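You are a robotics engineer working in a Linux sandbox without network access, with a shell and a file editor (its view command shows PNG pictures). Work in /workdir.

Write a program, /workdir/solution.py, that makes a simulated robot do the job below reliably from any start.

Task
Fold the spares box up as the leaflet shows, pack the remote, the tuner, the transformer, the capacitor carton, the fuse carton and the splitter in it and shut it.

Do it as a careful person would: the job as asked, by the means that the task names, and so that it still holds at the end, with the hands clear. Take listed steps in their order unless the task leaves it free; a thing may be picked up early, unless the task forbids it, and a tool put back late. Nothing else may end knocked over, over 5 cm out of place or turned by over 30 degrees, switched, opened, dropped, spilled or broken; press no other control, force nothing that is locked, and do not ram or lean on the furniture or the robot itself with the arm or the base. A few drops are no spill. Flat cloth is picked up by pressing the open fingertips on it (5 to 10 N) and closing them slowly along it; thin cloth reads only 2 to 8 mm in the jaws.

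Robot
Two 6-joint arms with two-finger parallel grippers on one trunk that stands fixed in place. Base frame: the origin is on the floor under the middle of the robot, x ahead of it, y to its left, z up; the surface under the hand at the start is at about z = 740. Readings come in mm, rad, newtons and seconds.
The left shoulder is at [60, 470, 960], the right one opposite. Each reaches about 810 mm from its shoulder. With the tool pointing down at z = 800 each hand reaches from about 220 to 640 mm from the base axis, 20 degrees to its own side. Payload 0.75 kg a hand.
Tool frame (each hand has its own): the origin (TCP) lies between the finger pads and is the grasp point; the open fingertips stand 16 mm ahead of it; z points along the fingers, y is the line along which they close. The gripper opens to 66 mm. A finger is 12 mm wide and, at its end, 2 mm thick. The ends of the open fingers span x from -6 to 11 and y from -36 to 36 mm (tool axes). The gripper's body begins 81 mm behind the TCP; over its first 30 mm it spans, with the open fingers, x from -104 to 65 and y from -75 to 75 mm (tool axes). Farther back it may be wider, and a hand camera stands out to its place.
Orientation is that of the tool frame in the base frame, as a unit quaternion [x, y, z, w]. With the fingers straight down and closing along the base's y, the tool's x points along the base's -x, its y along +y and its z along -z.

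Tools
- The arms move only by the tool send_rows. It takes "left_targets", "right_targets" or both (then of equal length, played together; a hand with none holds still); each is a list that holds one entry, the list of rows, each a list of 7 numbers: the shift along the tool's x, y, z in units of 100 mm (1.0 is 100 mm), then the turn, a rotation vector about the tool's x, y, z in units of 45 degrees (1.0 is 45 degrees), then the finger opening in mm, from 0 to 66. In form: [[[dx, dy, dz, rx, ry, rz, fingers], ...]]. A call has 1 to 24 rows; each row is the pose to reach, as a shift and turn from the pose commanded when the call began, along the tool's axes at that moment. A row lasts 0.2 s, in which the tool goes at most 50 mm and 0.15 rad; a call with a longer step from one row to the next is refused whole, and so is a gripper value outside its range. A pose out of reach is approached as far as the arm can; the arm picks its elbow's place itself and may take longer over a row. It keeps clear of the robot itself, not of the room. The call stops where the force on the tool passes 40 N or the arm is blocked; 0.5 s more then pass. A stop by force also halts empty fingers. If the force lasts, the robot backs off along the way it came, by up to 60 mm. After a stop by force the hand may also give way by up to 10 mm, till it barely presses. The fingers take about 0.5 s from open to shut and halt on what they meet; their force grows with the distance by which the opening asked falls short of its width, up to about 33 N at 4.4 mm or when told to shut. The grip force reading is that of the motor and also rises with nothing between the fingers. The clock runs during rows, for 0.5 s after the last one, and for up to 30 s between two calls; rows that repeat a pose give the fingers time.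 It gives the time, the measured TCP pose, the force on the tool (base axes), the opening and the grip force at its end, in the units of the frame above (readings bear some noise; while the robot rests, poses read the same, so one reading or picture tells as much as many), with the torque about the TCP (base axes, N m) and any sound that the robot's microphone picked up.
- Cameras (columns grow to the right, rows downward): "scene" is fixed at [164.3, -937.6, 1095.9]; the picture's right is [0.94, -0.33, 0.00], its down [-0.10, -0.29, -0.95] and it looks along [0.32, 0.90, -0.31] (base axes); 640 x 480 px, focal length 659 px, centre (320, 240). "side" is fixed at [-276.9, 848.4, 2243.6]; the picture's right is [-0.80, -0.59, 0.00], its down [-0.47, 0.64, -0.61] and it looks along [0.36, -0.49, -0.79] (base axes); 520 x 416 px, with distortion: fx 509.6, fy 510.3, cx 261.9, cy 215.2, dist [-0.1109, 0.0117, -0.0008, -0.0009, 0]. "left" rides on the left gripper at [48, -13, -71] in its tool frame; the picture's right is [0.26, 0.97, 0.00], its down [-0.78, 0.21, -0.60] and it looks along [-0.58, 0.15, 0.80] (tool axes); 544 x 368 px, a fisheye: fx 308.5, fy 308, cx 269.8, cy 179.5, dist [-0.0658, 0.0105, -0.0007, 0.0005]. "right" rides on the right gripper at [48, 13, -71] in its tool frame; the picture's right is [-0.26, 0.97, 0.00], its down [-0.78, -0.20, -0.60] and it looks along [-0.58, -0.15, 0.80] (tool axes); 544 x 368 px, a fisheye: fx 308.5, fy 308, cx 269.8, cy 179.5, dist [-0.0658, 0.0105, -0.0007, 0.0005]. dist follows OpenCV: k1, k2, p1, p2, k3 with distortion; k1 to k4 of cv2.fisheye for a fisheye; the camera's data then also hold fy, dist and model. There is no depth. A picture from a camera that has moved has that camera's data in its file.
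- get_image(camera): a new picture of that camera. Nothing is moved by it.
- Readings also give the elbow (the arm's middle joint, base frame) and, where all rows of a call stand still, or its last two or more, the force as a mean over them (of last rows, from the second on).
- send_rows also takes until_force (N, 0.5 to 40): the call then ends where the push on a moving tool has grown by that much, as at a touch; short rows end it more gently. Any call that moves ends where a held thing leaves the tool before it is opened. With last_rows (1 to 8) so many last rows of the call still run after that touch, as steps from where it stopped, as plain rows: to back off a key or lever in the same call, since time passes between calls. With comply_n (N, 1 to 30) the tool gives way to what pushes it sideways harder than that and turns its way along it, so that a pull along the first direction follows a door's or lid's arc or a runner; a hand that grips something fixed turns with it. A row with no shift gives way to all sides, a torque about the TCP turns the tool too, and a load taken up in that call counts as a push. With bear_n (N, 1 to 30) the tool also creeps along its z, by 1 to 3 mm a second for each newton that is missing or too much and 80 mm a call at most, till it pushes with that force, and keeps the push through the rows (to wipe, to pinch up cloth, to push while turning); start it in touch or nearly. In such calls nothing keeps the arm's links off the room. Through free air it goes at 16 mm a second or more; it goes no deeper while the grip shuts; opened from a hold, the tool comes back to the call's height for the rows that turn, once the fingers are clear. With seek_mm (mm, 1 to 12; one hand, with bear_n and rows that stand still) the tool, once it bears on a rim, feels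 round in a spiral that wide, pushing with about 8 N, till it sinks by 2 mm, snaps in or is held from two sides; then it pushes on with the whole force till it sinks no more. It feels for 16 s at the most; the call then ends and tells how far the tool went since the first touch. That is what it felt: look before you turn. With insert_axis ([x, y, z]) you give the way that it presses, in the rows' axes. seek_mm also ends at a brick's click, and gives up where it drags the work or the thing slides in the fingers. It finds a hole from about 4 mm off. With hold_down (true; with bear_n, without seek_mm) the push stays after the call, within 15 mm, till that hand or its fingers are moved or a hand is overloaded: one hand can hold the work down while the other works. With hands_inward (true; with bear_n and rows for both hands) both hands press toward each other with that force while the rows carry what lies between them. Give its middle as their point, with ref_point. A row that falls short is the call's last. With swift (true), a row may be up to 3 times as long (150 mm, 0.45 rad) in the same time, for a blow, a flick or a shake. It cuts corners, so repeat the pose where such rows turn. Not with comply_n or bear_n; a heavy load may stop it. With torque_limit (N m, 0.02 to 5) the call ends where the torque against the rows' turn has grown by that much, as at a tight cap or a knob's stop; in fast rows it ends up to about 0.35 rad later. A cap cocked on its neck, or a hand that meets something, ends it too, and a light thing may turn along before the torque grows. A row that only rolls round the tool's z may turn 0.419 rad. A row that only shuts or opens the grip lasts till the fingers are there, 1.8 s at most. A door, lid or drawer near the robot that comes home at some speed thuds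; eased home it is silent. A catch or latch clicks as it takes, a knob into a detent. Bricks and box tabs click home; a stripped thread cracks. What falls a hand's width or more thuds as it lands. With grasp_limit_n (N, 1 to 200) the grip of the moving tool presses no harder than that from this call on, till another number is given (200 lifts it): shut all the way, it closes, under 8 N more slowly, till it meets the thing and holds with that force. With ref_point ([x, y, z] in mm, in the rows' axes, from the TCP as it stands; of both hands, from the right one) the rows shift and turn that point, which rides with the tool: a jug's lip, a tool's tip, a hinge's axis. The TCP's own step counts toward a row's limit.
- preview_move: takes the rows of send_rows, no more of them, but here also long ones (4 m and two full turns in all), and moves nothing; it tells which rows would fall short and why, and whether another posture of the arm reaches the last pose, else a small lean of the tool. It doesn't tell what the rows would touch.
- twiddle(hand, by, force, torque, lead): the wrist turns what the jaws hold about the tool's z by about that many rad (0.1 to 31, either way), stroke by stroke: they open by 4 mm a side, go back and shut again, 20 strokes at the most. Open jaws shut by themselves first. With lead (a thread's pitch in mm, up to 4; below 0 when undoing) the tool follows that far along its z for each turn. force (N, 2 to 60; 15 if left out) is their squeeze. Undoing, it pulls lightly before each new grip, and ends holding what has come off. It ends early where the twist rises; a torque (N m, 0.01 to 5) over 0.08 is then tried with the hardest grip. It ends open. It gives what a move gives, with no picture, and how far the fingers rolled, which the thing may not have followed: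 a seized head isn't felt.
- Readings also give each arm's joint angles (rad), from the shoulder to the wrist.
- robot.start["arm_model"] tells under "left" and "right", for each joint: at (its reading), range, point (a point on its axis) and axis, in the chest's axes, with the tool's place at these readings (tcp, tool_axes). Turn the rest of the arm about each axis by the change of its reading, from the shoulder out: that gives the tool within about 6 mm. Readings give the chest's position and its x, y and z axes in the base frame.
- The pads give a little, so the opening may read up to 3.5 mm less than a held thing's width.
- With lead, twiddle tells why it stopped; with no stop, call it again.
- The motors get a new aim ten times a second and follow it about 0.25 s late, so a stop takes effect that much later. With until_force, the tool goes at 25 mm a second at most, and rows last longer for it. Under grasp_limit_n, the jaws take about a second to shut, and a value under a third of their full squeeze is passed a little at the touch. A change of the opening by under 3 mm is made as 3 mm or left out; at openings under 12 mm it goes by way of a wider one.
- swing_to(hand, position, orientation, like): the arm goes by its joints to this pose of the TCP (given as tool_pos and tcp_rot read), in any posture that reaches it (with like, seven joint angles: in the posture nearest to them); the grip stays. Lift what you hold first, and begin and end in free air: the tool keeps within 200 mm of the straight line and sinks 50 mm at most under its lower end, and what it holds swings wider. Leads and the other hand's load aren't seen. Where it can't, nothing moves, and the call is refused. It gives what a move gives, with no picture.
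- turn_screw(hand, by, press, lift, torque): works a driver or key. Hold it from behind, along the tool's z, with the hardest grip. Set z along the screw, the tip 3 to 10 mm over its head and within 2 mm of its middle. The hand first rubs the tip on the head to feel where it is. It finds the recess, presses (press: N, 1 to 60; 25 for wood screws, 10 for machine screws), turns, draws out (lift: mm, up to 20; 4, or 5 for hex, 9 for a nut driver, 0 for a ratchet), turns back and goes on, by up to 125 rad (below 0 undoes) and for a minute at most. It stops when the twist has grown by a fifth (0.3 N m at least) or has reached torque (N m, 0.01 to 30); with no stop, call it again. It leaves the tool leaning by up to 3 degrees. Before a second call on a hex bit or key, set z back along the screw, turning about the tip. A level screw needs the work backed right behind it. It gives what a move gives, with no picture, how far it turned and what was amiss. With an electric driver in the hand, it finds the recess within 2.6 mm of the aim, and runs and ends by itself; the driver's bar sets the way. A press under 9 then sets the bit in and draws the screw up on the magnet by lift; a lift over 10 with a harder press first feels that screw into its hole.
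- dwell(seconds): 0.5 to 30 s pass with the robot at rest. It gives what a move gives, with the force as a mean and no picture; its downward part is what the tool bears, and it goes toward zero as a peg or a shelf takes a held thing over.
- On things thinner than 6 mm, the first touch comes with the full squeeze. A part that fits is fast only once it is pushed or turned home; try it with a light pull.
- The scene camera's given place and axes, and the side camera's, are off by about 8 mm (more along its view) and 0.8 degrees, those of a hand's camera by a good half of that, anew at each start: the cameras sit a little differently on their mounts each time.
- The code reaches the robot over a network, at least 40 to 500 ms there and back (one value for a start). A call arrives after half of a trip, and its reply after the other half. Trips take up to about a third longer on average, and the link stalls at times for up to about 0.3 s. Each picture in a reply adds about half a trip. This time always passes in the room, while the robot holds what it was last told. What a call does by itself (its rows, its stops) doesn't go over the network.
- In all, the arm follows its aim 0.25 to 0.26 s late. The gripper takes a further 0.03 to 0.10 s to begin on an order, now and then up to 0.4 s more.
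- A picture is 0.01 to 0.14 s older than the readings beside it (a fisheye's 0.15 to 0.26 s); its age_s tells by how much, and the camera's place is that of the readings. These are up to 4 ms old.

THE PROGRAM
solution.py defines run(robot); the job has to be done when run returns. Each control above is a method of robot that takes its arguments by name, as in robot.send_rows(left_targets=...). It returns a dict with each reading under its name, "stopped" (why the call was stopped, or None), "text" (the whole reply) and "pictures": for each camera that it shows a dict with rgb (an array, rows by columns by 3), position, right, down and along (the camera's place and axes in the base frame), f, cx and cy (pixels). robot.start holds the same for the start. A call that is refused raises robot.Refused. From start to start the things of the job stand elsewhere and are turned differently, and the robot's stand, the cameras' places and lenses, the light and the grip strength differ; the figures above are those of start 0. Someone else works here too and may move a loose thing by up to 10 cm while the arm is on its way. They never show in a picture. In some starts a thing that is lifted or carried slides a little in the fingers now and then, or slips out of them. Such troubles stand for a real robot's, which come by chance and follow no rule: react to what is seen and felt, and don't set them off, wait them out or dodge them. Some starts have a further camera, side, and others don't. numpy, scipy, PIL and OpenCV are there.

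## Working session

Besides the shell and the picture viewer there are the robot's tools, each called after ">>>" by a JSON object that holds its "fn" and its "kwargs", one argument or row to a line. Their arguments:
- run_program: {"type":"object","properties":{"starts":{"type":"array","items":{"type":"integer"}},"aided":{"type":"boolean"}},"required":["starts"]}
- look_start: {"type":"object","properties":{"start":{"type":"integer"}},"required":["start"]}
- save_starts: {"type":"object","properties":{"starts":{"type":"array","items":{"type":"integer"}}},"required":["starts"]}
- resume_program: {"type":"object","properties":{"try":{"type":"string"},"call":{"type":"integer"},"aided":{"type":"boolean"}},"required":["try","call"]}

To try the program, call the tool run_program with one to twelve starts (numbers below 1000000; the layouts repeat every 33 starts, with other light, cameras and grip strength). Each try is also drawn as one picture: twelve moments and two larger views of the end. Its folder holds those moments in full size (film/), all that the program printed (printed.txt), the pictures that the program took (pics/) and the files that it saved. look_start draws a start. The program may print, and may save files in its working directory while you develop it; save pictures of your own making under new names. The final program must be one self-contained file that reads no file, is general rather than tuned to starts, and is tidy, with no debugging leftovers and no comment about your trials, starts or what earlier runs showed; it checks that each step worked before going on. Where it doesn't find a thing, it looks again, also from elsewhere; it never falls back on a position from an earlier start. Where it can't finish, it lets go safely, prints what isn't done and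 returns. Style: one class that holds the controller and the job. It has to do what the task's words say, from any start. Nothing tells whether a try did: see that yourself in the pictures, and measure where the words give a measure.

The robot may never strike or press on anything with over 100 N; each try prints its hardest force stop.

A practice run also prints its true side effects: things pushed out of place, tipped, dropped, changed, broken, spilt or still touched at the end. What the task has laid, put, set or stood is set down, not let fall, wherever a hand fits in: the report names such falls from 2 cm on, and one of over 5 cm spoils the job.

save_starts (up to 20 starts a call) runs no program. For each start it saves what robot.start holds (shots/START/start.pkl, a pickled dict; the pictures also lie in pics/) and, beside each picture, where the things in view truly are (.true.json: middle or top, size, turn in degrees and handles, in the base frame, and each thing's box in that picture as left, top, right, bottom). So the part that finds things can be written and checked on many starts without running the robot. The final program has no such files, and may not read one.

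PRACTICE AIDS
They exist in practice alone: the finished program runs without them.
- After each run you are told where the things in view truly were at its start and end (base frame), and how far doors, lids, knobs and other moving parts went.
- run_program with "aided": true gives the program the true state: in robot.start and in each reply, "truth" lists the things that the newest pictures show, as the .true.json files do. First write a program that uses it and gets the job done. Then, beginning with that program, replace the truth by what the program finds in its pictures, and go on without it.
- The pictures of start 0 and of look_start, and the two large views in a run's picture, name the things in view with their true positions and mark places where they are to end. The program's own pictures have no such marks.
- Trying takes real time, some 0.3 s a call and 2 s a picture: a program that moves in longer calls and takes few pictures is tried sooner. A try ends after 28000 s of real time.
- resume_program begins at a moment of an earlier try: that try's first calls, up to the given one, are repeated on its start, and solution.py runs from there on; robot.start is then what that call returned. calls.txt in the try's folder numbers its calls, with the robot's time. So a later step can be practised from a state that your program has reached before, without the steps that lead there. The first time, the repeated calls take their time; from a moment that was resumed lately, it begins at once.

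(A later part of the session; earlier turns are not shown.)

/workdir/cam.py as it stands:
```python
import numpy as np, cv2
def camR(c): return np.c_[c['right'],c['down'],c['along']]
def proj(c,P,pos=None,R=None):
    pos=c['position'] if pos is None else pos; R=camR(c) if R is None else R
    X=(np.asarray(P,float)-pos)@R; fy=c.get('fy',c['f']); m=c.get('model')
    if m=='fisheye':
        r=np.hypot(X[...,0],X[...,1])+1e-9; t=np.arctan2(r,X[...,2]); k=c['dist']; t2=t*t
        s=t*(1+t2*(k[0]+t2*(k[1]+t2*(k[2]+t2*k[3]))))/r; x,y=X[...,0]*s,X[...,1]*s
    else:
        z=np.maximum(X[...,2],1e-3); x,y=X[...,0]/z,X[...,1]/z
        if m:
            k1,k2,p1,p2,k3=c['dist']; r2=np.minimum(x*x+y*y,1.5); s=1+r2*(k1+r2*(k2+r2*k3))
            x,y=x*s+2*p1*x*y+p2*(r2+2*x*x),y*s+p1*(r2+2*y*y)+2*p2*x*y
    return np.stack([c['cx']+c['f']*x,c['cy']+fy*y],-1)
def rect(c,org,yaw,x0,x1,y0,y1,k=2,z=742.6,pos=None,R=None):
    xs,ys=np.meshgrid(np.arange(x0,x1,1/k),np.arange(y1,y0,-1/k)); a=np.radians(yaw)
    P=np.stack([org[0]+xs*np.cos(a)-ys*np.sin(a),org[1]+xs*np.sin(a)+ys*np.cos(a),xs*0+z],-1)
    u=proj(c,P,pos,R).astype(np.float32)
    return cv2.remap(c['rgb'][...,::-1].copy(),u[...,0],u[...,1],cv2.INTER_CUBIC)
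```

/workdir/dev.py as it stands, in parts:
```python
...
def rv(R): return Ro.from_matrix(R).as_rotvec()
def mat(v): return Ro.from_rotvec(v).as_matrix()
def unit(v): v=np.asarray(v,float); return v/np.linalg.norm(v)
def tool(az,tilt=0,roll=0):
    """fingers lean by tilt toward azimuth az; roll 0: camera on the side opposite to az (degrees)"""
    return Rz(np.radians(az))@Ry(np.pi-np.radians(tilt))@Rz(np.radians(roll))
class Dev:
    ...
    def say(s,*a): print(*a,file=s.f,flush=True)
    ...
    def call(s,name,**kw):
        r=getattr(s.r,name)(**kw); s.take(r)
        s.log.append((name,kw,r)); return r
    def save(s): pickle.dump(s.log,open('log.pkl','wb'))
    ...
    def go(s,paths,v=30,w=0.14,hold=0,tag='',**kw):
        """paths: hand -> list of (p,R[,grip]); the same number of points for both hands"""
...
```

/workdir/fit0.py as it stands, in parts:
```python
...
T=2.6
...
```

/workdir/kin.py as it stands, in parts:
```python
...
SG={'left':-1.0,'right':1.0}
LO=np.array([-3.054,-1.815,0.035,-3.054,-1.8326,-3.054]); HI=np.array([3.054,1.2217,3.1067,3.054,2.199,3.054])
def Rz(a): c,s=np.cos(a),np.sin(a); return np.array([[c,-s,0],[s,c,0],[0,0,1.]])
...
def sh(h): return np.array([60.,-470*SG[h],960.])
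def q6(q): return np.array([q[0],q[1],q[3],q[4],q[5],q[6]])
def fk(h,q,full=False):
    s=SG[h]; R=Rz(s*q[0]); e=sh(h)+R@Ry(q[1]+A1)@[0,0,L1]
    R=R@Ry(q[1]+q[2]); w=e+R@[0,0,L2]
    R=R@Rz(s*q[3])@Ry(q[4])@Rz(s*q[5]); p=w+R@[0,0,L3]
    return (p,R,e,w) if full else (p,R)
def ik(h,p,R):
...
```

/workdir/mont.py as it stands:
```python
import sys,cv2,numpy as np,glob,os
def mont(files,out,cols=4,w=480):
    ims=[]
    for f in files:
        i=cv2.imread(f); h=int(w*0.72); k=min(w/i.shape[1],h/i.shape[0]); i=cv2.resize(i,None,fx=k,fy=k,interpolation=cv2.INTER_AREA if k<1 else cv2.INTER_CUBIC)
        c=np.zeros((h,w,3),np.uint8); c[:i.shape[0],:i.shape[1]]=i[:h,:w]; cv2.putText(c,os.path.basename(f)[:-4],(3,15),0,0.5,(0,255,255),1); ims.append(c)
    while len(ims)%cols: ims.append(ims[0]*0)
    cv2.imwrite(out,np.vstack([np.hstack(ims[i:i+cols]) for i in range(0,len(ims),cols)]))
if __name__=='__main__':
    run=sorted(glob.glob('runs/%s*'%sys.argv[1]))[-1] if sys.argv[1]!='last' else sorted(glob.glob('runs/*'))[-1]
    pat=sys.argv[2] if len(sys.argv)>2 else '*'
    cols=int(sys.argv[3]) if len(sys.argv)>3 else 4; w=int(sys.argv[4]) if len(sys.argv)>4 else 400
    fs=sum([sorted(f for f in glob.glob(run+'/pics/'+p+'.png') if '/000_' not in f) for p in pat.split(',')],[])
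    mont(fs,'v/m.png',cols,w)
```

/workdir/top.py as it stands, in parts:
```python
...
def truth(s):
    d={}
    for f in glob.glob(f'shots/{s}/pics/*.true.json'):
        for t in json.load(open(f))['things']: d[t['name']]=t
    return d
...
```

```bash
cd /workdir; cat > lag0.py <<'E'
import pickle
from dev import *
L=pickle.load(open('runs/005_start0/log.pkl','rb'))
def jac(h,q):
    p,R=fk(h,q); J=np.zeros((6,6))
    for k in range(6):
        p2,R2=fk(h,q+np.eye(6)[k]*1e-5); J[:3,k]=(p2-p)/1e-2; J[3:,k]=rv(R2@R.T)/1e-5
    return J
s=L[0][2]; cmd={}
for h in SG:
    a=s['arm_model'][h]; cmd[h]=(np.array(s[h+'_tool_pos']),Ro.from_quat(s[h+'_tcp_rot']).as_matrix())
for i,(nm,kw,r) in enumerate(L[:35]):
    if nm!='send_rows': continue
    for h in SG:
        if h+'_targets' in kw:
            p0,R0=cmd[h]; qs=[ik(h,p0,R0)]
            for row in kw[h+'_targets'][0]:
                cmd[h]=(p0+R0@row[:3]*100,R0@mat(np.array(row[3:6])*np.pi/4)); qs.append(ik(h,*cmd[h]))
            d=np.diff(qs,axis=0); d=d[np.abs(d).sum(1)>1e-6][-1]; q=q6(r[h+'_joint angles'])
            tau=jac(h,q).T@np.r_[r[h+'_wrist_force'],r[h+'_ft_torque']]
            print(i,h[0],'step',np.int32(d*1000),'err',np.int32(np.round((qs[-1]-q)*1000)),'tau',np.round(-tau,2).tolist())
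E
python3 lag0.py
```

```text
1 l step [ -50  -46   88    1  -45 -150] err [  0 -14  13  -9  -5   2] tau [0.37, -0.07, 0.83, 0.16, 0.57, -0.04]
1 r step [ 53  15 -13   0  -4 -45] err [  3   5  -6   7  -1 -11] tau [-0.5, -0.48, -1.32, -0.27, -0.68, -0.03]
4 l step [ -40   -8   74   45  -97 -159] err [-5 -2  3 -8 -1 -3] tau [0.25, -0.25, 0.85, 0.04, 0.59, -0.02]
4 r step [ -39   63  -13    0  -49 -170] err [-1 -1 -2  5 -4 -8] tau [0.17, -0.0, -0.97, 0.06, -0.68, 0.0]
7 l step [ 16  34 -53   4  38 130] err [  6  14 -14  -5   7   6] tau [0.16, 0.04, -0.87, 0.14, -0.61, 0.06]
7 r step [ 16  24 -42   0  18 152] err [ 3 -2  1  5 -5  7] tau [-0.14, -0.1, -1.1, -0.07, -0.77, 0.01]
10 l step [-21  33 -36   0   2 109] err [ -5  14 -17  -9   5   9] tau [0.09, 0.05, -1.13, 0.07, -0.81, 0.05]
10 r step [-12   8  -5   0  -2  96] err [-5  0  4  9 -8  5] tau [0.06, 0.25, -0.92, 0.06, -0.76, 0.07]
13 l step [ 13  -8   7 -44 -34 156] err [  7 -16   6 -15   0  10] tau [0.04, -0.17, 0.7, 0.01, 0.45, 0.01]
13 r step [  7 -12  13 -45 -35 166] err [  4 -21   6   4  -3   8] tau [-0.06, -0.68, 0.46, -0.03, 0.45, -0.02]
17 l step [  6  15 -10 -25  30 -90] err [  6   9  -7 -12  -4  -3] tau [-0.1, -0.49, -1.5, -0.1, -0.86, -0.05]
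17 r step [ 14  20 -20 -26  35 -99] err [ 5  3 -1  3 -5 -5] tau [-0.2, -0.27, -1.25, -0.1, -0.81, -0.03]
18 l step [ -14  -32   14    0   17 -145] err [ -2  -7   5 -14   5  -2] tau [0.14, 0.06, 1.07, -0.0, 0.71, -0.06]
18 r step [   2    6  -24    2  -20 -102] err [ 3 -4  1  9 -9 -9] tau [0.27, -0.48, -1.29, -0.09, -0.89, -0.05]
20 l step [   9   43  -26   87   -5 -171] err [  9  10 -13  -6   1   2] tau [-0.21, 0.0, -0.91, 0.11, -0.5, -0.02]
20 r step [ 14  28 -23  11  43 -65] err [ 1 -5  2 14 -4 -5] tau [-0.77, -0.35, -1.24, -0.25, -0.95, -0.0]
24 l step [-22  -1 -19 -38  69 105] err [  1  -7 -11 -10   5  10] tau [-0.08, -0.79, -0.37, -0.04, 0.14, 0.05]
24 r step [ -7  -4  28   0 -24  31] err [ -5 -28  14  12  -8   0] tau [-0.1, 0.25, 1.4, -0.02, 0.96, 0.03]
27 r step [  0  44   8   0 -53   0] err [-5  6  6 14 -7  0] tau [-0.13, 1.05, 0.68, -0.0, 0.1, 0.04]
28 r step [  0   9   0   0 -10   0] err [-4  3  6 14 -6  0] tau [0.17, 0.66, 0.27, 0.08, -0.06, 0.04]
29 r step [  0   9   0   0 -10   0] err [-4  4  6 14 -4  0] tau [-0.47, 1.03, 0.47, -0.19, -0.04, -0.01]
30 r step [ 0  9  0  0 -9  0] err [-4  2  6 14 -7  0] tau [-0.54, 0.21, -0.43, -0.18, -0.41, 0.01]
31 r step [ 0  9  0  0 -9  0] err [ -4   7   6  14 -12   0] tau [-0.24, 1.84, -0.19, -0.1, -0.87, 0.02]
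32 r step [ 0 10  0  0 -9  0] err [ -4  17   5  14 -21   0] tau [-0.38, 4.41, 0.22, -0.08, -1.56, 0.07]
33 r step [ 0 10  0  0 -9  0] err [ -4  27   5  14 -29   0] tau [-0.49, 7.71, 0.78, -0.13, -2.45, 0.0]
34 r step [ 0 10 -1  0 -9  0] err [ -4  33   8  14 -36   0] tau [0.05, 9.86, 0.99, 0.08, -3.11, 0.02]
```

```bash
cd /workdir; cat > solution.py <<'E'
import sys; sys.path.insert(0,'/workdir')
from dev import *
def run(robot):
    d=Dev(robot)
    try: job(d)
    finally: d.save()
def job(d):
    rng=np.random.default_rng(1)
    for k,(x,y,z,az,t,ro) in enumerate([(330,250,900,40,0,0),(430,150,850,45,15,0),(450,120,860,70,35,30),(350,380,860,20,0,-40),(520,330,880,-20,25,0),(330,130,850,110,25,20)]):
        P={'right':(np.array([x,-y,z]),tool(az,t,ro)),'left':(np.array([x,y,z]),tool(-az,t,-ro))}
        d.go({h:[P[h]] for h in SG},hold=1)
        q0={h:ik(h,*P[h]) for h in SG}; q={h:q0[h].copy() for h in SG}
        for i in range(10):
            amp=np.array([.025,.035,.035,.04,.04,.04]); s=rng.choice([-1,1],6)
            for h in SG: q[h]=np.clip(q[h]+s*amp*(2 if i%2 else 1.2),q0[h]-1.5*amp,q0[h]+1.5*amp)
            d.go({h:[fk(h,q[h])] for h in SG},v=[10,30][i%3==0],hold=[0,2][i%4==0])
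            if i==5: d.call('dwell',seconds=2)
E
```

```text
(no output)
```

>>> {"fn": "run_program", "kwargs": {
  "starts": [0,9]
}}

```text
start 0: the program ran to its end; ended at 132 s after 72 calls; force stops 0; side effects: none; picture: runs/006_start0/film.png
truly, at the start (base frame, mm): spares box middle [394.0, -49.0, 741.0], turned -6.0 degrees; remote middle [394.0, 402.0, 749.0], turned -175.0 degrees; spares box inside top [394.0, -47.0, 743.0], turned -6.0 degrees; tuner middle [415.0, -426.0, 748.0], turned -163.0 degrees; transformer middle [597.0, 379.0, 756.0], turned -124.0 degrees; capacitor carton middle [445.0, -330.0, 755.0], turned 98.0 degrees; fuse carton middle [555.0, -458.0, 751.0], turned -68.0 degrees; splitter middle [327.0, -318.0, 750.0], turned 14.0 degrees; spares box inner wall middle [376.0, -218.0, 741.0], turned to 0.0 degrees (shut 90.0, open 0.0); spares box wall top middle [379.0, -191.0, 741.0], turned to -0.0 degrees (shut 90.0, open 0.0); spares box back wall middle [406.0, 66.0, 741.0], turned to -0.0 degrees (shut 90.0, open 0.0); spares box left back ear middle [266.0, 80.0, 741.0], turned to 0.0 degrees (shut 90.0, open 0.0); spares box front wall middle [382.0, -164.0, 741.0], turned to -0.0 degrees (shut 90.0, open 0.0); reflector screen middle [470.0, -563.0, 785.0], turned -90.0 degrees; spares box left side middle [254.0, -34.0, 741.0], turned to 0.0 degrees (shut 90.0, open 0.0); spares box right front ear middle [522.0, -180.0, 741.0], turned to -0.0 degrees (shut 90.0, open 0.0)
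truly, at the end (base frame, mm): spares box middle [394.0, -49.0, 741.0], turned -6.0 degrees; remote middle [394.0, 402.0, 749.0], turned -175.0 degrees; spares box inside top [394.0, -47.0, 743.0], turned -6.0 degrees; tuner middle [415.0, -426.0, 748.0], turned -163.0 degrees; transformer middle [597.0, 379.0, 756.0], turned -124.0 degrees; capacitor carton middle [445.0, -330.0, 755.0], turned 98.0 degrees; fuse carton middle [555.0, -458.0, 751.0], turned -68.0 degrees; splitter middle [327.0, -318.0, 750.0], turned 14.0 degrees; spares box left lid wing middle [287.0, 193.0, 741.0], turned to 0.0 degrees (shut 90.0, open 0.0); spares box front wall middle [382.0, -164.0, 741.0], turned to -0.0 degrees (shut 90.0, open 0.0); spares box left front ear middle [242.0, -151.0, 741.0], turned to -0.0 degrees (shut 90.0, open 0.0); spares box wall top middle [379.0, -191.0, 741.0], turned to -0.0 degrees (shut 90.0, open 0.0); spares box left back ear middle [266.0, 80.0, 741.0], turned to 0.0 degrees (shut 90.0, open 0.0); spares box inner wall middle [376.0, -218.0, 741.0], turned to 0.0 degrees (shut 90.0, open 0.0); spares box lid middle [417.0, 176.0, 741.0], turned to 0.0 degrees (shut 90.0, open 0.0); spares box back wall middle [406.0, 66.0, 741.0], turned to -0.0 degrees (shut 90.0, open 0.0)
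truly, parts that move: spares box inner wall turns from 90 (shut) to 0 (open) degrees: 0 at the start, 0 to 0 on the way, 0 at the end; spares box wall top turns from 90 (shut) to 0 (open) degrees: -0 at the start, -0 to -0 on the way, -0 at the end; spares box back wall turns from 90 (shut) to 0 (open) degrees: -0 at the start, -0 to -0 on the way, -0 at the end; spares box left back ear turns from 90 (shut) to 0 (open) degrees: 0 at the start, 0 to 0 on the way, 0 at the end; spares box front wall turns from 90 (shut) to 0 (open) degrees: -0 at the start, -0 to -0 on the way, -0 at the end; spares box left side turns from 90 (shut) to 0 (open) degrees: 0 at the start, 0 to 0 on the way, 0 at the end; spares box right front ear turns from 90 (shut) to 0 (open) degrees: -0 at the start, -0 to -0 on the way, -0 at the end; spares box left lid wing turns from 90 (shut) to 0 (open) degrees: 0 at the start, 0 to 0 on the way, 0 at the end

start 9: the program ran to its end; ended at 109 s after 72 calls; force stops 0; side effects: none; picture: runs/006_start9/film.png
truly, at the start (base frame, mm): spares box middle [493.0, 5.0, 741.0], turned -5.0 degrees; remote middle [341.0, 432.0, 749.0], turned 80.0 degrees; spares box inside top [493.0, 6.0, 743.0], turned -5.0 degrees; tuner middle [618.0, -251.0, 748.0], turned 50.0 degrees; transformer middle [506.0, 398.0, 756.0], turned -24.0 degrees; capacitor carton middle [382.0, -247.0, 755.0], turned 90.0 degrees; fuse carton middle [309.0, -255.0, 751.0], turned 64.0 degrees; splitter middle [481.0, -255.0, 750.0], turned 174.0 degrees; spares box left back ear middle [362.0, 131.0, 741.0], turned to 0.0 degrees (shut 90.0, open 0.0); spares box left lid wing middle [381.0, 244.0, 741.0], turned to 0.0 degrees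 (shut 90.0, open 0.0); spares box back wall middle [502.0, 120.0, 741.0], turned to -0.0 degrees (shut 90.0, open 0.0); spares box lid middle [511.0, 230.0, 741.0], turned to 0.0 degrees (shut 90.0, open 0.0); spares box left side middle [353.0, 16.0, 741.0], turned to 0.0 degrees (shut 90.0, open 0.0); spares box left front ear middle [343.0, -101.0, 741.0], turned to -0.0 degrees (shut 90.0, open 0.0); spares box lid flap middle [519.0, 336.0, 741.0], turned to 0.0 degrees (shut 90.0, open 0.0); spares box right lid wing middle [641.0, 223.0, 741.0], turned to 0.0 degrees (shut 90.0, open 0.0)
truly, at the end (base frame, mm): spares box middle [493.0, 5.0, 741.0], turned -5.0 degrees; remote middle [341.0, 432.0, 749.0], turned 80.0 degrees; spares box inside top [493.0, 6.0, 743.0], turned -5.0 degrees; tuner middle [618.0, -251.0, 748.0], turned 50.0 degrees; transformer middle [506.0, 398.0, 756.0], turned -24.0 degrees; capacitor carton middle [382.0, -247.0, 755.0], turned 90.0 degrees; fuse carton middle [309.0, -255.0, 751.0], turned 64.0 degrees; splitter middle [481.0, -255.0, 750.0], turned 174.0 degrees; spares box left front ear middle [343.0, -101.0, 741.0], turned to -0.0 degrees (shut 90.0, open 0.0); spares box left back ear middle [362.0, 131.0, 741.0], turned to 0.0 degrees (shut 90.0, open 0.0); spares box left lid wing middle [381.0, 244.0, 741.0], turned to 0.0 degrees (shut 90.0, open 0.0); spares box left side middle [353.0, 16.0, 741.0], turned to 0.0 degrees (shut 90.0, open 0.0); spares box inner wall middle [479.0, -165.0, 741.0], turned to 0.0 degrees (shut 90.0, open 0.0); spares box wall top middle [481.0, -138.0, 741.0], turned to -0.0 degrees (shut 90.0, open 0.0); spares box front wall middle [484.0, -111.0, 741.0], turned to -0.0 degrees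 (shut 90.0, open 0.0); spares box back wall middle [502.0, 120.0, 741.0], turned to -0.0 degrees (shut 90.0, open 0.0)
truly, parts that move: spares box left back ear turns from 90 (shut) to 0 (open) degrees: 0 at the start, 0 to 0 on the way, 0 at the end; spares box left lid wing turns from 90 (shut) to 0 (open) degrees: 0 at the start, 0 to 0 on the way, 0 at the end; spares box back wall turns from 90 (shut) to 0 (open) degrees: -0 at the start, -0 to -0 on the way, -0 at the end; spares box lid turns from 90 (shut) to 0 (open) degrees: 0 at the start, 0 to 0 on the way, 0 at the end; spares box left side turns from 90 (shut) to 0 (open) degrees: 0 at the start, 0 to 0 on the way, 0 at the end; spares box left front ear turns from 90 (shut) to 0 (open) degrees: -0 at the start, -0 to -0 on the way, -0 at the end; spares box lid flap turns from 90 (shut) to 0 (open) degrees: 0 at the start, 0 to 0 on the way, 0 at the end; spares box right lid wing turns from 90 (shut) to 0 (open) degrees: 0 at the start, 0 to 0 on the way, 0 at the end
```

```bash
cd /workdir; stat -c '%y %n' runs/006_start*/solution.py runs/006_start*/log.pkl; cat > lag1.py <<'E'
import pickle,sys
from dev import *
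def load(f):
    L=pickle.load(open(f,'rb')); s=L[0][2]; cmd={}; out={h:[] for h in SG}
    for h in SG: cmd[h]=(np.array(s[h+'_tool_pos']),Ro.from_quat(s[h+'_tcp_rot']).as_matrix())
    for i,(nm,kw,r) in enumerate(L):
        if nm!='send_rows': continue
        for h in SG:
            if h+'_targets' in kw:
                p0,R0=cmd[h]; qs=[ik(h,p0,R0)]
                for row in kw[h+'_targets'][0]:
                    cmd[h]=(p0+R0@row[:3]*100,R0@mat(np.array(row[3:6])*np.pi/4)); qs.append(ik(h,*cmd[h]))
                q=q6(r[h+'_joint angles']); out[h].append((qs[-1],qs[-1]-qs[0],qs[-1]-q,len(qs)-1))
    return out
for f in ('runs/006_start0/log.pkl','runs/006_start9/log.pkl'):
    o=load(f)
    for h in SG:
        print(f,h)
        for b in range(0,66,11):
            B=o[h][b+1:b+11]; D=np.array([x[1] for x in B]); E=np.array([x[2] for x in B])*1000
            print(np.round(B[0][0],1),' | '.join('%3.0f %3.0f (%.0f)'%(E[D[:,j]>.02,j].mean(),E[D[:,j]<-.02,j].mean(),np.hypot(E[D[:,j]>.02,j].std(),E[D[:,j]<-.02,j].std())/1.4) for j in range(6)))
o=load('runs/006_start0/log.pkl')
for x in o['right'][11:22]: print(np.int32(x[1]*1000),np.int32(x[2]*1000),x[3])
E
python3 lag1.py 2>&1 | grep -v -i warn
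```

```text
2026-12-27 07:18:17.003153044 +0000 runs/006_start0/solution.py
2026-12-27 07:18:15.765925919 +0000 runs/006_start9/solution.py
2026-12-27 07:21:10.831967729 +0000 runs/006_start0/log.pkl
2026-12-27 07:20:45.151929178 +0000 runs/006_start9/log.pkl
runs/006_start0/log.pkl left
[ 0.7  0.1  2.   0.   1.  -0.1]   8  -5 (2) |  11  -9 (2) |   7 -12 (3) |  -7 -12 (2) |   3   1 (1) |  12   1 (2)
[ 0.7  0.5  1.6 -0.   0.7 -0.1]   6  -3 (2) |   9 -16 (2) |   9  -7 (2) |  -4  -9 (3) |  -1  -4 (2) |   9  -2 (5)
[ 0.6  0.4  1.8  0.7  0.6 -0.6]   8  -3 (2) |   7 -18 (2) |   9  -8 (2) | -13 -15 (5) |  -6  -7 (3) |  15   7 (5)
[ 0.3  0.1  2.3 -0.   0.9 -0.8]   9  -4 (3) |   6 -11 (2) |   7  -9 (4) | -15 -25 (4) |   9   0 (4) |  27  11 (2)
[ 0.4  0.4  1.7 -0.4  0.8  1.1]   9  -2 (3) |   8 -18 (1) |   5  -9 (4) | -18 -22 (2) |   5   3 (2) |  15   8 (4)
[ 0.7  0.4  1.8  0.5  0.9 -1.3]  10  -1 (1) |   9 -12 (2) |   7  -7 (3) |  -0  -8 (2) |   1  -3 (3) |  16   3 (4)
runs/006_start0/log.pkl right
[ 0.7  0.1  2.   0.   1.  -0.1]   2  -5 (2) |   1 -17 (2) |  13  -4 (3) |  12   2 (2) |   1  -1 (1) |   3  -6 (2)
[ 0.7  0.5  1.6 -0.   0.7 -0.1]   6  -0 (1) |   1 -23 (2) |  11  -2 (3) |  14   6 (3) |  -0  -5 (3) |   7 -10 (3)
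[ 0.6  0.4  1.8  0.7  0.6 -0.6]   4  -1 (1) |   3 -20 (2) |  11  -5 (2) |  11  11 (3) |  -2  -6 (2) |  -1  -8 (5)
[ 0.3  0.1  2.3 -0.   0.9 -0.8]   5  -2 (3) |   6 -10 (2) |  12  -2 (3) |   1  -6 (2) |   0  -5 (3) |  12  -1 (2)
[ 0.4  0.4  1.7 -0.4  0.8  1.1]   6  -2 (3) |   4 -22 (1) |  14  -1 (3) |  -5  -9 (4) |  -2  -6 (4) |  16   3 (5)
[ 0.7  0.4  1.8  0.5  0.9 -1.3]   6  -0 (3) |   4 -18 (1) |  10  -3 (2) |  17  11 (3) |   4   2 (6) |   6 -10 (4)
runs/006_start9/log.pkl left
[ 0.7  0.1  2.   0.   1.  -0.1]   6  -4 (2) |   8 -10 (1) |  10  -7 (2) |   1  -7 (2) |  -1  -1 (1) |  11  -4 (3)
[ 0.7  0.5  1.6 -0.   0.7 -0.1]   5  -4 (2) |   5 -18 (4) |  13  -2 (4) |  -1  -3 (3) |  -2  -9 (2) |   5  -5 (5)
[ 0.6  0.4  1.8  0.7  0.6 -0.6]   6  -2 (2) |   7 -19 (2) |  11  -7 (3) |  -2  -6 (4) |  -2  -9 (4) |   9   2 (4)
[ 0.3  0.1  2.3 -0.   0.9 -0.8]   7  -4 (3) |   5 -10 (1) |   9  -7 (2) | -10 -17 (2) |   4  -2 (2) |  22   4 (2)
[ 0.4  0.4  1.7 -0.4  0.8  1.1]   5  -3 (1) |   5 -20 (1) |  10  -5 (2) | -10 -15 (3) |   0  -1 (3) |  13   4 (5)
[ 0.7  0.4  1.8  0.5  0.9 -1.3]   8  -1 (1) |   7 -15 (1) |  12  -8 (2) |   5  -2 (3) |  -1  -5 (1) |   9  -3 (2)
runs/006_start9/log.pkl right
[ 0.7  0.1  2.   0.   1.  -0.1]   7  -2 (1) |   7 -15 (2) |  11  -7 (3) |  -8 -14 (3) |   1  -1 (4) |  14   3 (3)
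[ 0.7  0.5  1.6 -0.   0.7 -0.1]   4  -3 (2) |   4 -23 (1) |  14  -5 (2) |  -8 -16 (3) |  -1  -6 (3) |  16   1 (5)
[ 0.6  0.4  1.8  0.7  0.6 -0.6]   3  -3 (1) |   4 -22 (1) |  10  -6 (2) |  -7 -13 (6) |  -3  -8 (1) |  16  -1 (4)
[ 0.3  0.1  2.3 -0.   0.9 -0.8]   6  -3 (2) |   2 -16 (1) |  10  -7 (2) | -16 -25 (1) |   4   1 (1) |  21  15 (2)
[ 0.4  0.4  1.7 -0.4  0.8  1.1]   4  -3 (1) |   1 -24 (2) |   9  -6 (2) | -19 -27 (5) |   5  -2 (3) |  17  10 (3)
[ 0.7  0.4  1.8  0.5  0.9 -1.3]   5  -1 (2) |   6 -16 (1) |  12  -8 (2) |  -2  -6 (1) |   2  -7 (2) |  10   3 (3)
[ -16  401 -333   90 -233 -146] [ -4   1  -7  14  -4 -11] 6
[-30  41 -42 -48 -47  48] [ 0  2 -3  6  0  3] 3
[ -7  10 -10  80  79  11] [-4  3 -4 17  1 -2] 2
[  0 -42  42  27  28 -47] [ -4 -22   9  13   0 -11] 2
[  0 -62 -41   0   0  47] [  0 -24  -2   4  -3  10] 2
[  0  41  42 -48 -47   0] [ 0  1  9  9 -2  0] 6
[50 63 63 47 47  0] [ 7  3  8 10 -2 -2] 8
[-29 -42   0   0 -47   0] [ -1 -22   6  10  -8  -3] 1
[ 49  42   0 -79  47   0] [ 6  1  8  5  0 -5] 3
[-30 -42 -42 -40 -47   0] [  0 -22   0   1  -8  -2] 7
[ 35  42  42  79 -72 -79] [ 5 -3 16 13 -8 -7] 2
```

```bash
cd /workdir; cat > lag2.py <<'E'
import pickle,sys
from dev import *
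from scipy.optimize import least_squares
def feat(h,q):
    p,R,e,w=fk(h,q,True); S=sh(h); u=Rz(SG[h]*q[0])[:,0]
    return np.array([(e-S)@u,(w-e)@u,(p-w)@u])/300
D=[]
for f in ('runs/006_start0/log.pkl','runs/006_start9/log.pkl'):
    L=pickle.load(open(f,'rb')); s=L[0][2]
    for h in SG:
        c=(np.array(s[h+'_tool_pos']),tool(0)); o=[]
        for nm,kw,r in L:
            if nm!='send_rows': continue
            row=kw[h+'_targets'][0][-1]; p0,R0=c; c=(p0+R0@row[:3]*100,R0@mat(np.array(row[3:6])*np.pi/4))
            q=q6(r[h+'_joint angles']); o.append((c,ik(h,*c)-ik(h,p0,R0),q,feat(h,q)))
        D.append((h,[x for i,x in enumerate(o) if i%11]))
def errs(k,off): h,o=D[k]; return np.array([ik(h,c[0]+off,c[1])-q for c,_,q,_ in o])*1000
def solve(offs,show=False):
    E=np.vstack([errs(k,offs[3*k:3*k+3]) for k in range(4)]); S=np.vstack([[x[1] for x in o] for h,o in D]); F=np.vstack([[x[3] for x in o] for h,o in D]); res=[]
    who=np.repeat(range(4),60)
    for j in range(6):
        m=abs(S[:,j])>.03; s=np.sign(S[:,j]); g=[0*s,F[:,0]*1+F[:,1]*.65+F[:,2]*.2,F[:,1]+F[:,2]*.3,0*s,F[:,2],0*s][j]
        A=np.c_[s,g,s*abs(g)][m]; x=np.linalg.lstsq(A,E[m,j],rcond=None)[0]; r=E[m,j]-A@x; res.append(r)
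        if show: print(j,x,'rms %.1f'%r.std(),'bias',np.array([r[who[m]==k].mean() for k in range(4)]),'width',np.array([(r*s[m])[who[m]==k].mean() for k in range(4)]),'g',g.min().round(2),g.max().round(2))
    return np.concatenate(res)
r=least_squares(lambda o:np.r_[solve(o),o*.1],np.zeros(12)); print(r.x.reshape(4,3)); solve(r.x,True)
E
python3 lag2.py
```

```text
[[ 2.2  1.5 11. ]
 [ 2.8 -1.7  6.7]
 [ 2.   0.3  8.8]
 [ 1.6 -1.1  8.6]]
0 [4.4 0.  0. ] rms 2.6 bias [-3.5 -4.8 -2.5 -3.5] width [ 1.2 -0.9  0.2 -0.7] g -0.0 -0.0
1 [  2.6 -18.8   8.3] rms 2.3 bias [ 0.3  0.2 -0.2 -1. ] width [ 0.3 -0.4 -0.3  0.4] g 0.7 1.24
2 [ 4.5 -5.5  4.4] rms 3.0 bias [ 0.2  0.7 -0.1 -0.7] width [-0.2 -0.8  0.4  0.6] g 0.68 0.96
3 [2.7 0.  0. ] rms 4.6 bias [-0.1 -3.3  0.4 -0.2] width [-0.2 -0.4 -0.   0.7] g -0.0 -0.0
4 [ 2.4 -8.6 -1.8] rms 3.2 bias [-0.4  0.9 -1.   0.3] width [-0.2 -0.2 -0.1  0.5] g -0.08 0.36
5 [5.2 0.  0. ] rms 4.4 bias [2.6 3.2 2.3 2.3] width [-0.2  0.1  0.3 -0.2] g 0.0 0.0
```

```bash
cd /workdir
cat > dev2.py <<'E'
import numpy as np, pickle, time, os, sys
from dev import *
KP=np.array([150,330,250,80,95,20.])
def jac(h,q):
    p,R=fk(h,q); J=np.zeros((6,6))
    for k in range(6):
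        p2,R2=fk(h,q+np.eye(6)[k]*1e-5); J[:3,k]=(p2-p)/1e-2; J[3:,k]=rv(R2@R.T)/1e-5
    return J
def band(h,q):
    p,R,e,w=fk(h,q,True); u=Rz(SG[h]*q[0])[:,0]; a,b,c=(e-sh(h))@u/300,(w-e)@u/300,(p-w)@u/300
    g1=a+.65*b+.2*c; g2=b+.3*c
    return np.array([0,-18.8*g1,-5.5*g2,0,-8.6*c,0])/1e3,np.array([4.4,2.6+8.3*abs(g1),4.5+4.4*abs(g2),2.7,2.2,5.2])/1e3
def axes(z,y):
    z=unit(z); y=np.array(y,float); y=unit(y-z*(y@z)); return np.c_[np.cross(y,z),y,z]
CAL0={'left':(np.radians([1.2,.8,-1.1,-3.6,.9,-.7]),np.array([-.2,-2.3,0])),'right':(np.radians([.4,.8,-1.2,-2.9,3.4,2.1]),np.array([5.1,5.7,0]))}
class W:
    """waypoint: tool point `at` is at p (box frame), axes R (box frame), grip g, push F"""
    def __init__(s,p=None,R=None,g=None,F=(0,0,0),at=(4.4,0,16)): s.p,s.R,s.g,s.F,s.at=p,R,g,np.array(F,float),np.array(at,float)
class Dev2(Dev):
    def __init__(s,robot,cal=CAL0):
        super().__init__(robot); s.cal=cal
        if os.path.exists('/workdir/st/%.1f.pkl'%robot.start['time_s']) and robot.start['time_s']>0:
            s.__dict__.update(pickle.load(open('/workdir/st/%.1f.pkl'%robot.start['time_s'],'rb'))); return
        s.dir={h:np.zeros(6) for h in SG}; s.bias={h:np.zeros(6) for h in SG}; s.F={h:np.zeros(3) for h in SG}; s.n0=0
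        s.cmd={h:(s.p[h]+[2,0,9],tool(0)) for h in SG}; s.aim={h:s.true(h) for h in SG}
        s.box(robot.start)
    def keep(s):
        os.makedirs('/workdir/st',exist_ok=True); d={k:getattr(s,k) for k in('dir','bias','F','cmd','aim','g','bo','bR')}; d['n0']=s.n0+len(s.log)-1
        pickle.dump(d,open('/workdir/st/%.1f.pkl'%s.last['time_s'],'wb')); s.say('KEPT call',d['n0'])
    def box(s,r):
        for t in r.get('truth',[]):
            if t['name']=='spares box': s.bo=np.r_[t['centre'][:2],740]; s.bR=Rz(np.radians(t['yaw']))
    def pic(s,cam,upd=True):
        c=super().pic(cam)
        if upd: s.box(s.log[-1][2])
        return c
    def true(s,h,q=None):
        p,R=fk(h,(s.q[h] if q is None else q)+s.cal[h][0]); return p+s.cal[h][1],R
    def tip(s,h,at=(4.4,0,16)):
        p,R=s.true(h); return s.bR.T@(p+R@at-s.bo)
    def inv(s,h,p,R):
        q=ik(h,p-s.cal[h][1],R)
        if q is None: raise ValueError('reach %s %s'%(h,p))
        q=q-s.cal[h][0]
        if (q<LO).any() or (q>HI).any(): raise ValueError('limit %s %s %s'%(h,p,q.round(2).tolist()))
        return q
    def run(s,left=None,right=None,v=25,w=0.11,hold=0,tag='',learn=False,**kw):
        paths={h:(x if isinstance(x,list) else [x]) for h,x in (('left',left),('right',right)) if x is not None}
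        n=max(map(len,paths.values())); rows={h:[] for h in paths}; cur={h:(*s.aim[h],s.g[h],s.F[h]) for h in paths}
        for i in range(n):
            nx={}; at={}
            for h in paths:
                e=paths[h][min(i,len(paths[h])-1)]; R=cur[h][1] if e.R is None else s.bR@e.R; at[h]=e.at
                p=cur[h][0]+cur[h][1]@e.at if e.p is None else s.bo+s.bR@np.array(e.p,float)
                nx[h]=(p-R@e.at,R,cur[h][2] if e.g is None else e.g,s.bR@e.F)
            k=max(1,int(np.ceil(max(max(np.linalg.norm(nx[h][0]-cur[h][0])/v,np.linalg.norm(rv(cur[h][1].T@nx[h][1]))/w) for h in paths)-1e-6)))
            for h in paths:
                (p0,R0,g0,F0),(p1,R1,g1,F1)=cur[h],nx[h]; d=rv(R0.T@R1); a,b=p0+R0@at[h],p1+R1@at[h]
                for j in range(1,k+1):
                    u=j/k; R=R0@mat(d*u); rows[h].append((a+(b-a)*u-R@at[h],R,g1,F0+(F1-F0)*u))
            cur=nx
        for h in paths: rows[h]+=[rows[h][-1]]*hold
        for a in range(0,len(rows[h]),24):
            arg={}; end={}
            for h in paths:
                p0,R0=s.cmd[h]; q0=s.inv(h,*s.aim[h]); out=[]
                for p,R,g,F in rows[h][a:a+24]:
                    q=s.inv(h,p,R); s.dir[h]=np.clip(s.dir[h]+(q-q0)/.001,-1,1); q0=q; c,hw=band(h,q)
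                    qc=q+c+s.bias[h]+hw*s.dir[h]+(jac(h,q)[:3].T@F/KP if F.any() else 0); pc,Rc=fk(h,qc)
                    out.append([*map(float,R0.T@(pc-p0)/100),*map(float,rv(R0.T@Rc)/(np.pi/4)),float(g)])
                arg[h+'_targets']=[out]; s.cmd[h]=(pc,Rc); s.aim[h]=(p,R); s.g[h]=g; s.F[h]=F; end[h]=(q,qc)
            r=s.call('send_rows',**arg,**kw)
            odd=[k+': '+str(r[k]) for k in r if k not in s.r.start and 'mean force' not in k and 'allow a turn' not in k and 'stops so' not in k]
            for h in paths:
                q,qc=end[h]; p,R=s.aim[h]; pt,Rt=s.true(h); a_=at[h]; s.log[-1][2]['qc_'+h]=qc
                s.say(s.n0+len(s.log)-1,tag,h[0],'at',s.tip(h,a_),'err',s.bR.T@(pt+Rt@a_-p-R@a_),'F',s.bR.T@np.array(r[h+'_wrist_force']),'g',r[h+'_opening'],(r['stopped'] or '')[:70],*odd); odd=[]
                if r['stopped'] or any(k.startswith(h+' hand out') for k in r):
                    s.cmd[h]=(s.p[h].copy(),s.R[h].copy()); s.aim[h]=s.true(h); s.F[h]=np.zeros(3)
                elif learn: s.bias[h]+=q-s.q[h]
            if r['stopped']: break
        return r
def lean(x,y,close):
    """fingers point down, leaning by x, y degrees toward box +X, +Y; close: direction of tool y"""
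    return axes([np.tan(np.radians(x)),np.tan(np.radians(y)),-1],close)
E
cat > solution.py <<'E'
import sys; sys.path.insert(0,'/workdir')
from dev2 import *
def run(robot):
    d=Dev2(robot)
    try: job(d)
    finally: d.save()
def job(d):
    RL=lean(0,-30,[1,0,0]); RR=lean(-10,30,[-1,0,0]); a=(4.4,-33,16)
    d.run(W([0,100,100],RL,66),W([175,-70,80],RR,66,at=a),learn=True)
    d.run(W([0,70,20]),W([175,-70,20],at=a),learn=True)
    d.run(W([0,70,4],F=[0,0,-12]),W([175,-70,2],F=[0,0,-3],at=a),v=8,tag='down')
    d.pic('right'); d.keep()
    for x in (168,164,161):
        d.run(right=W([x,-70,2],F=[0,0,-2],at=a),v=4,tag='slide')
    d.pic('right')
    for th in (5,10,20,40,60,90):
        t=np.radians(th); L=45
        d.run(right=W([116.5+L*np.cos(t),-70,2+L*np.sin(t)*min(1,1.2-th/150)],at=a),v=4,tag='arc%d'%th)
        d.pic('right')
    d.pic('scene')
    d.run(right=W([160,-70,70],at=a)); d.pic('right'); d.call('dwell',seconds=5); d.pic('right')
E
cat > dry.py <<'E'
# kinematic dry run: checks reach/limits/row sizes with a perfect robot
import pickle,sys,os,copy
from dev2 import *
import dev2
class Fake:
    Refused=RuntimeError
    def __init__(s,n,t=None):
        s.start=pickle.load(open(f'/workdir/shots/{n}/start.pkl','rb'))
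        import top; s.start['truth']=list(top.truth(n).values()); s.s=dict(s.start); s.c={h:(np.array(s.s[h+'_tool_pos'])+[2,0,9],tool(0)) for h in SG}; s.t=0
        if t: s.start['time_s']=t; s.c=pickle.load(open('/workdir/st/%.1f.pkl'%t,'rb'))['cmd']; s.s['truth']=[]
    def send_rows(s,**kw):
        for h in SG:
            if h+'_targets' in kw:
                p0,R0=s.c[h]; pp,Rp=p0,R0
                for r in kw[h+'_targets'][0]:
                    p,R=p0+R0@r[:3]*100,R0@mat(np.array(r[3:6])*np.pi/4)
                    assert np.linalg.norm(p-pp)<50 and np.linalg.norm(rv(Rp.T@R))<.15,'step'; pp,Rp=p,R
                s.c[h]=(p,R); q=ik(h,p,R); q=q-band(h,q)[0]; p,R=fk(h,q); n=len(kw[h+'_targets'][0])
                s.s[h+'_tool_pos']=p; s.s[h+'_tcp_rot']=Ro.from_matrix(R).as_quat(); s.s[h+'_joint angles']=np.insert(q,2,0)
        s.t+=n*.2+1; s.s['time_s']=-1
        return dict(s.s)
    def get_image(s,camera): s.t+=2; return {'pictures':{camera:dict(s.start['pictures'][camera])},'stopped':None}
    def dwell(s,seconds): s.t+=seconds; return dict(s.s)
f=Fake(int(sys.argv[1]),float(sys.argv[2]) if len(sys.argv)>2 else None); os.chdir('/tmp'); import solution; solution.run(f); print('dry ok, s:',f.t)
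E
python3 dry.py 0
```

```text
dry ok, s: 49.6
```

>>> {"fn": "run_program", "kwargs": {
  "starts": [0],
  "aided": true
}}

```text
start 0: the program ran to its end; ended at 34 s after 25 calls; force stops 0; side effects: spares box is still touched; picture: runs/007_start0/film.png
truly, at the start (base frame, mm): spares box middle [394.0, -49.0, 741.0], turned -6.0 degrees; remote middle [394.0, 402.0, 749.0], turned -175.0 degrees; spares box inside top [394.0, -47.0, 743.0], turned -6.0 degrees; tuner middle [415.0, -426.0, 748.0], turned -163.0 degrees; transformer middle [597.0, 379.0, 756.0], turned -124.0 degrees; capacitor carton middle [445.0, -330.0, 755.0], turned 98.0 degrees; fuse carton middle [555.0, -458.0, 751.0], turned -68.0 degrees; splitter middle [327.0, -318.0, 750.0], turned 14.0 degrees; spares box inner wall middle [376.0, -218.0, 741.0], turned to 0.0 degrees (shut 90.0, open 0.0); spares box wall top middle [379.0, -191.0, 741.0], turned to -0.0 degrees (shut 90.0, open 0.0); spares box back wall middle [406.0, 66.0, 741.0], turned to -0.0 degrees (shut 90.0, open 0.0); spares box left back ear middle [266.0, 80.0, 741.0], turned to 0.0 degrees (shut 90.0, open 0.0); spares box front wall middle [382.0, -164.0, 741.0], turned to -0.0 degrees (shut 90.0, open 0.0); reflector screen middle [470.0, -563.0, 785.0], turned -90.0 degrees; spares box left side middle [254.0, -34.0, 741.0], turned to 0.0 degrees (shut 90.0, open 0.0); spares box right front ear middle [522.0, -180.0, 741.0], turned to -0.0 degrees (shut 90.0, open 0.0)
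truly, at the end (base frame, mm): spares box middle [396.0, -53.0, 741.0], turned -6.0 degrees; remote middle [394.0, 402.0, 749.0], turned -175.0 degrees; spares box inside top [396.0, -51.0, 743.0], turned -6.0 degrees; tuner middle [415.0, -426.0, 748.0], turned -163.0 degrees; transformer middle [597.0, 379.0, 756.0], turned -124.0 degrees; capacitor carton middle [445.0, -330.0, 755.0], turned 98.0 degrees; fuse carton middle [555.0, -458.0, 751.0], turned -68.0 degrees; splitter middle [327.0, -318.0, 750.0], turned 14.0 degrees; spares box back wall middle [408.0, 62.0, 742.0], turned to 0.1 degrees (shut 90.0, open 0.0); spares box right front ear middle [523.0, -184.0, 742.0], turned to -0.0 degrees (shut 90.0, open 0.0); spares box right side middle [536.0, -68.0, 742.0], turned to 0.0 degrees (shut 90.0, open 0.0); spares box left back ear middle [268.0, 76.0, 742.0], turned to 0.1 degrees (shut 90.0, open 0.0); spares box right back ear middle [547.0, 47.0, 742.0], turned to 0.1 degrees (shut 90.0, open 0.0); spares box lid middle [419.0, 172.0, 742.0], turned to -0.1 degrees (shut 90.0, open 0.0); spares box left side middle [256.0, -39.0, 742.0], turned to 0.1 degrees (shut 90.0, open 0.0); spares box front wall middle [384.0, -168.0, 742.0], turned to -0.0 degrees (shut 90.0, open 0.0)
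truly, parts that move: spares box inner wall turns from 90 (shut) to 0 (open) degrees: 0 at the start, 0 to 0 on the way, -0 at the end; spares box wall top turns from 90 (shut) to 0 (open) degrees: -0 at the start, -0 to -0 on the way, -0 at the end; spares box back wall turns from 90 (shut) to 0 (open) degrees: -0 at the start, -0 to 0.1 on the way, 0.1 at the end; spares box left back ear turns from 90 (shut) to 0 (open) degrees: 0 at the start, 0 to 0.1 on the way, 0.1 at the end; spares box front wall turns from 90 (shut) to 0 (open) degrees: -0 at the start, -0 to -0 on the way, -0 at the end; spares box left side turns from 90 (shut) to 0 (open) degrees: 0 at the start, 0 to 0.1 on the way, 0.1 at the end; spares box right front ear turns from 90 (shut) to 0 (open) degrees: -0 at the start, -0 to -0 on the way, -0 at the end; spares box right side turns from 90 (shut) to 0 (open) degrees: 0 at the start, 0 to 0 on the way, 0 at the end
```

```bash
cd /workdir; cat > lg <<'E'
#!/bin/bash
d=$(ls -d runs/${1:-*}* | tail -1); [ -z "$1" ] && d=$(ls -d runs/* | tail -1); cut -c1-${W:-190} $d/log.txt | sed 's/\[ */[/g; s/  */ /g; s/\.0,/,/g'
E
chmod +x lg; ./lg; python3 mont.py last '*' 5 380
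```

```text
1 l at [-0.9 99.5 102.2] err [-0.9 -0.5 2.2] F [-3.4 3.5 0.2] g 65.9 
1 r at [175.8 -68.5 79.9] err [0.8 1.5 -0.1] F [-4.1 -1.6 0.5] g 65.9 
2 l at [0.2 71.3 22.7] err [0.2 1.3 2.7] F [-3.9 2.2 0.6] g 65.9 
2 r at [174.4 -71.3 18. ] err [-0.6 -1.3 -2. ] F [-0.8 -0.4 1.7] g 65.9 
3 down l at [-1. 70.6 3.7] err [-1. 0.6 -0.3] F [-7. 7.6 18.1] g 65.3 
3 down r at [176.5 -70.5 1.9] err [1.5 -0.5 -0.1] F [-4.9 -3.6 3.3] g 65.6 
4 pic right box=[395, -51, 741.0],-6,0 bW=0 rfe=-0 rs=0 lbe=0 rbe=0 l=-0 fW=-0 Wt=-0
KEPT call 4
5 slide r at [168.9 -70.4 2.5] err [0.9 -0.4 0.5] F [4.9 1.6 -2.1] g 65.9 
6 slide r at [165.3 -71. 2.5] err [1.3 -1. 0.5] F [6.2 3.3 -2.3] g 65.9 
7 slide r at [165.1 -71.5 2.7] err [4.1 -1.5 0.7] F [7.5 3. -2.1] g 65.9 
8 pic right box=[395, -52, 741.0],-6,0 bW=0 rfe=-0 rs=0 fW=-0 lbe=0 rbe=0 l=-0 Wt=-0
9 arc5 r at [161.7 -71.8 5.6] err [0.4 -1.8 -0.4] F [3.7 1.5 -2.2] g 65.9 
10 pic right box=[395, -52, 741.0],-6,0 bW=0 rfe=-0 rs=0 fW=-0 lbe=0 Wt=-0 rbe=0 l=-0
11 arc10 r at [162.4 -71.5 10.8] err [1.5 -1.5 0.9] F [3.6 2.4 -2. ] g 65.9 
12 pic right box=[395, -52, 741.0],-6,0 bW=0 rfe=-0 rs=0 fW=-0 lbe=0 rbe=0 Wt=-0 l=-0
13 arc20 r at [157.5 -69.2 17.8] err [-1.3 0.8 0.4] F [4.2 2.3 -1.8] g 65.9 
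14 pic right box=[395, -52, 741.0],-6,0 bW=0 rfe=-0 rs=0 fW=-0 lbe=0 Wt=-0 rbe=0 l=-0
15 arc40 r at [150.5 -69.4 29.8] err [-0.5 0.6 0.8] F [4.3 3.2 -2.1] g 65.9 
16 pic right box=[395, -52, 741.0],-6,0 bW=0 rfe=-0 rs=0 fW=-0 Wt=-0 lbe=0 rbe=0 l=-0
17 arc60 r at [137.8 -69.6 34.3] err [-1.2 0.4 1.2] F [3.7 2.5 -2.1] g 65.9 
18 pic right box=[395, -53, 741.0],-6,0 bW=0 rfe=-0 rs=0 fW=-0 Wt=-0 lbe=0 rbe=0 l=-0
19 arc90 r at [115.2 -68.8 28.9] err [-1.3 1.2 -0.1] F [3.6 2. -1.5] g 65.9 
20 pic right box=[396, -53, 741.0],-6,0 bW=0 rfe=-0 fW=-0 rs=0 Wt=-0 iW=-0 lbe=0 rbe=0
21 pic scene box=[396, -53, 741.0],-6,0 bW=0 rfe=-0 fW=-0 rs=0 Wt=-0 iW=-0 lbe=0 rbe=0
22 r at [159.3 -69.2 69.1] err [-0.7 0.8 -0.9] F [-3.7 -0.9 0.1] g 65.9 
23 pic right box=[396, -53, 741.0],-6,0 bW=0 rfe=-0 rs=0 lbe=0 rbe=0 l=-0 ls=0 fW=-0
25 pic right box=[396, -53, 741.0],-6,0 bW=0 rfe=-0 rs=0 lbe=0 rbe=0 l=-0 ls=0 fW=-0
```

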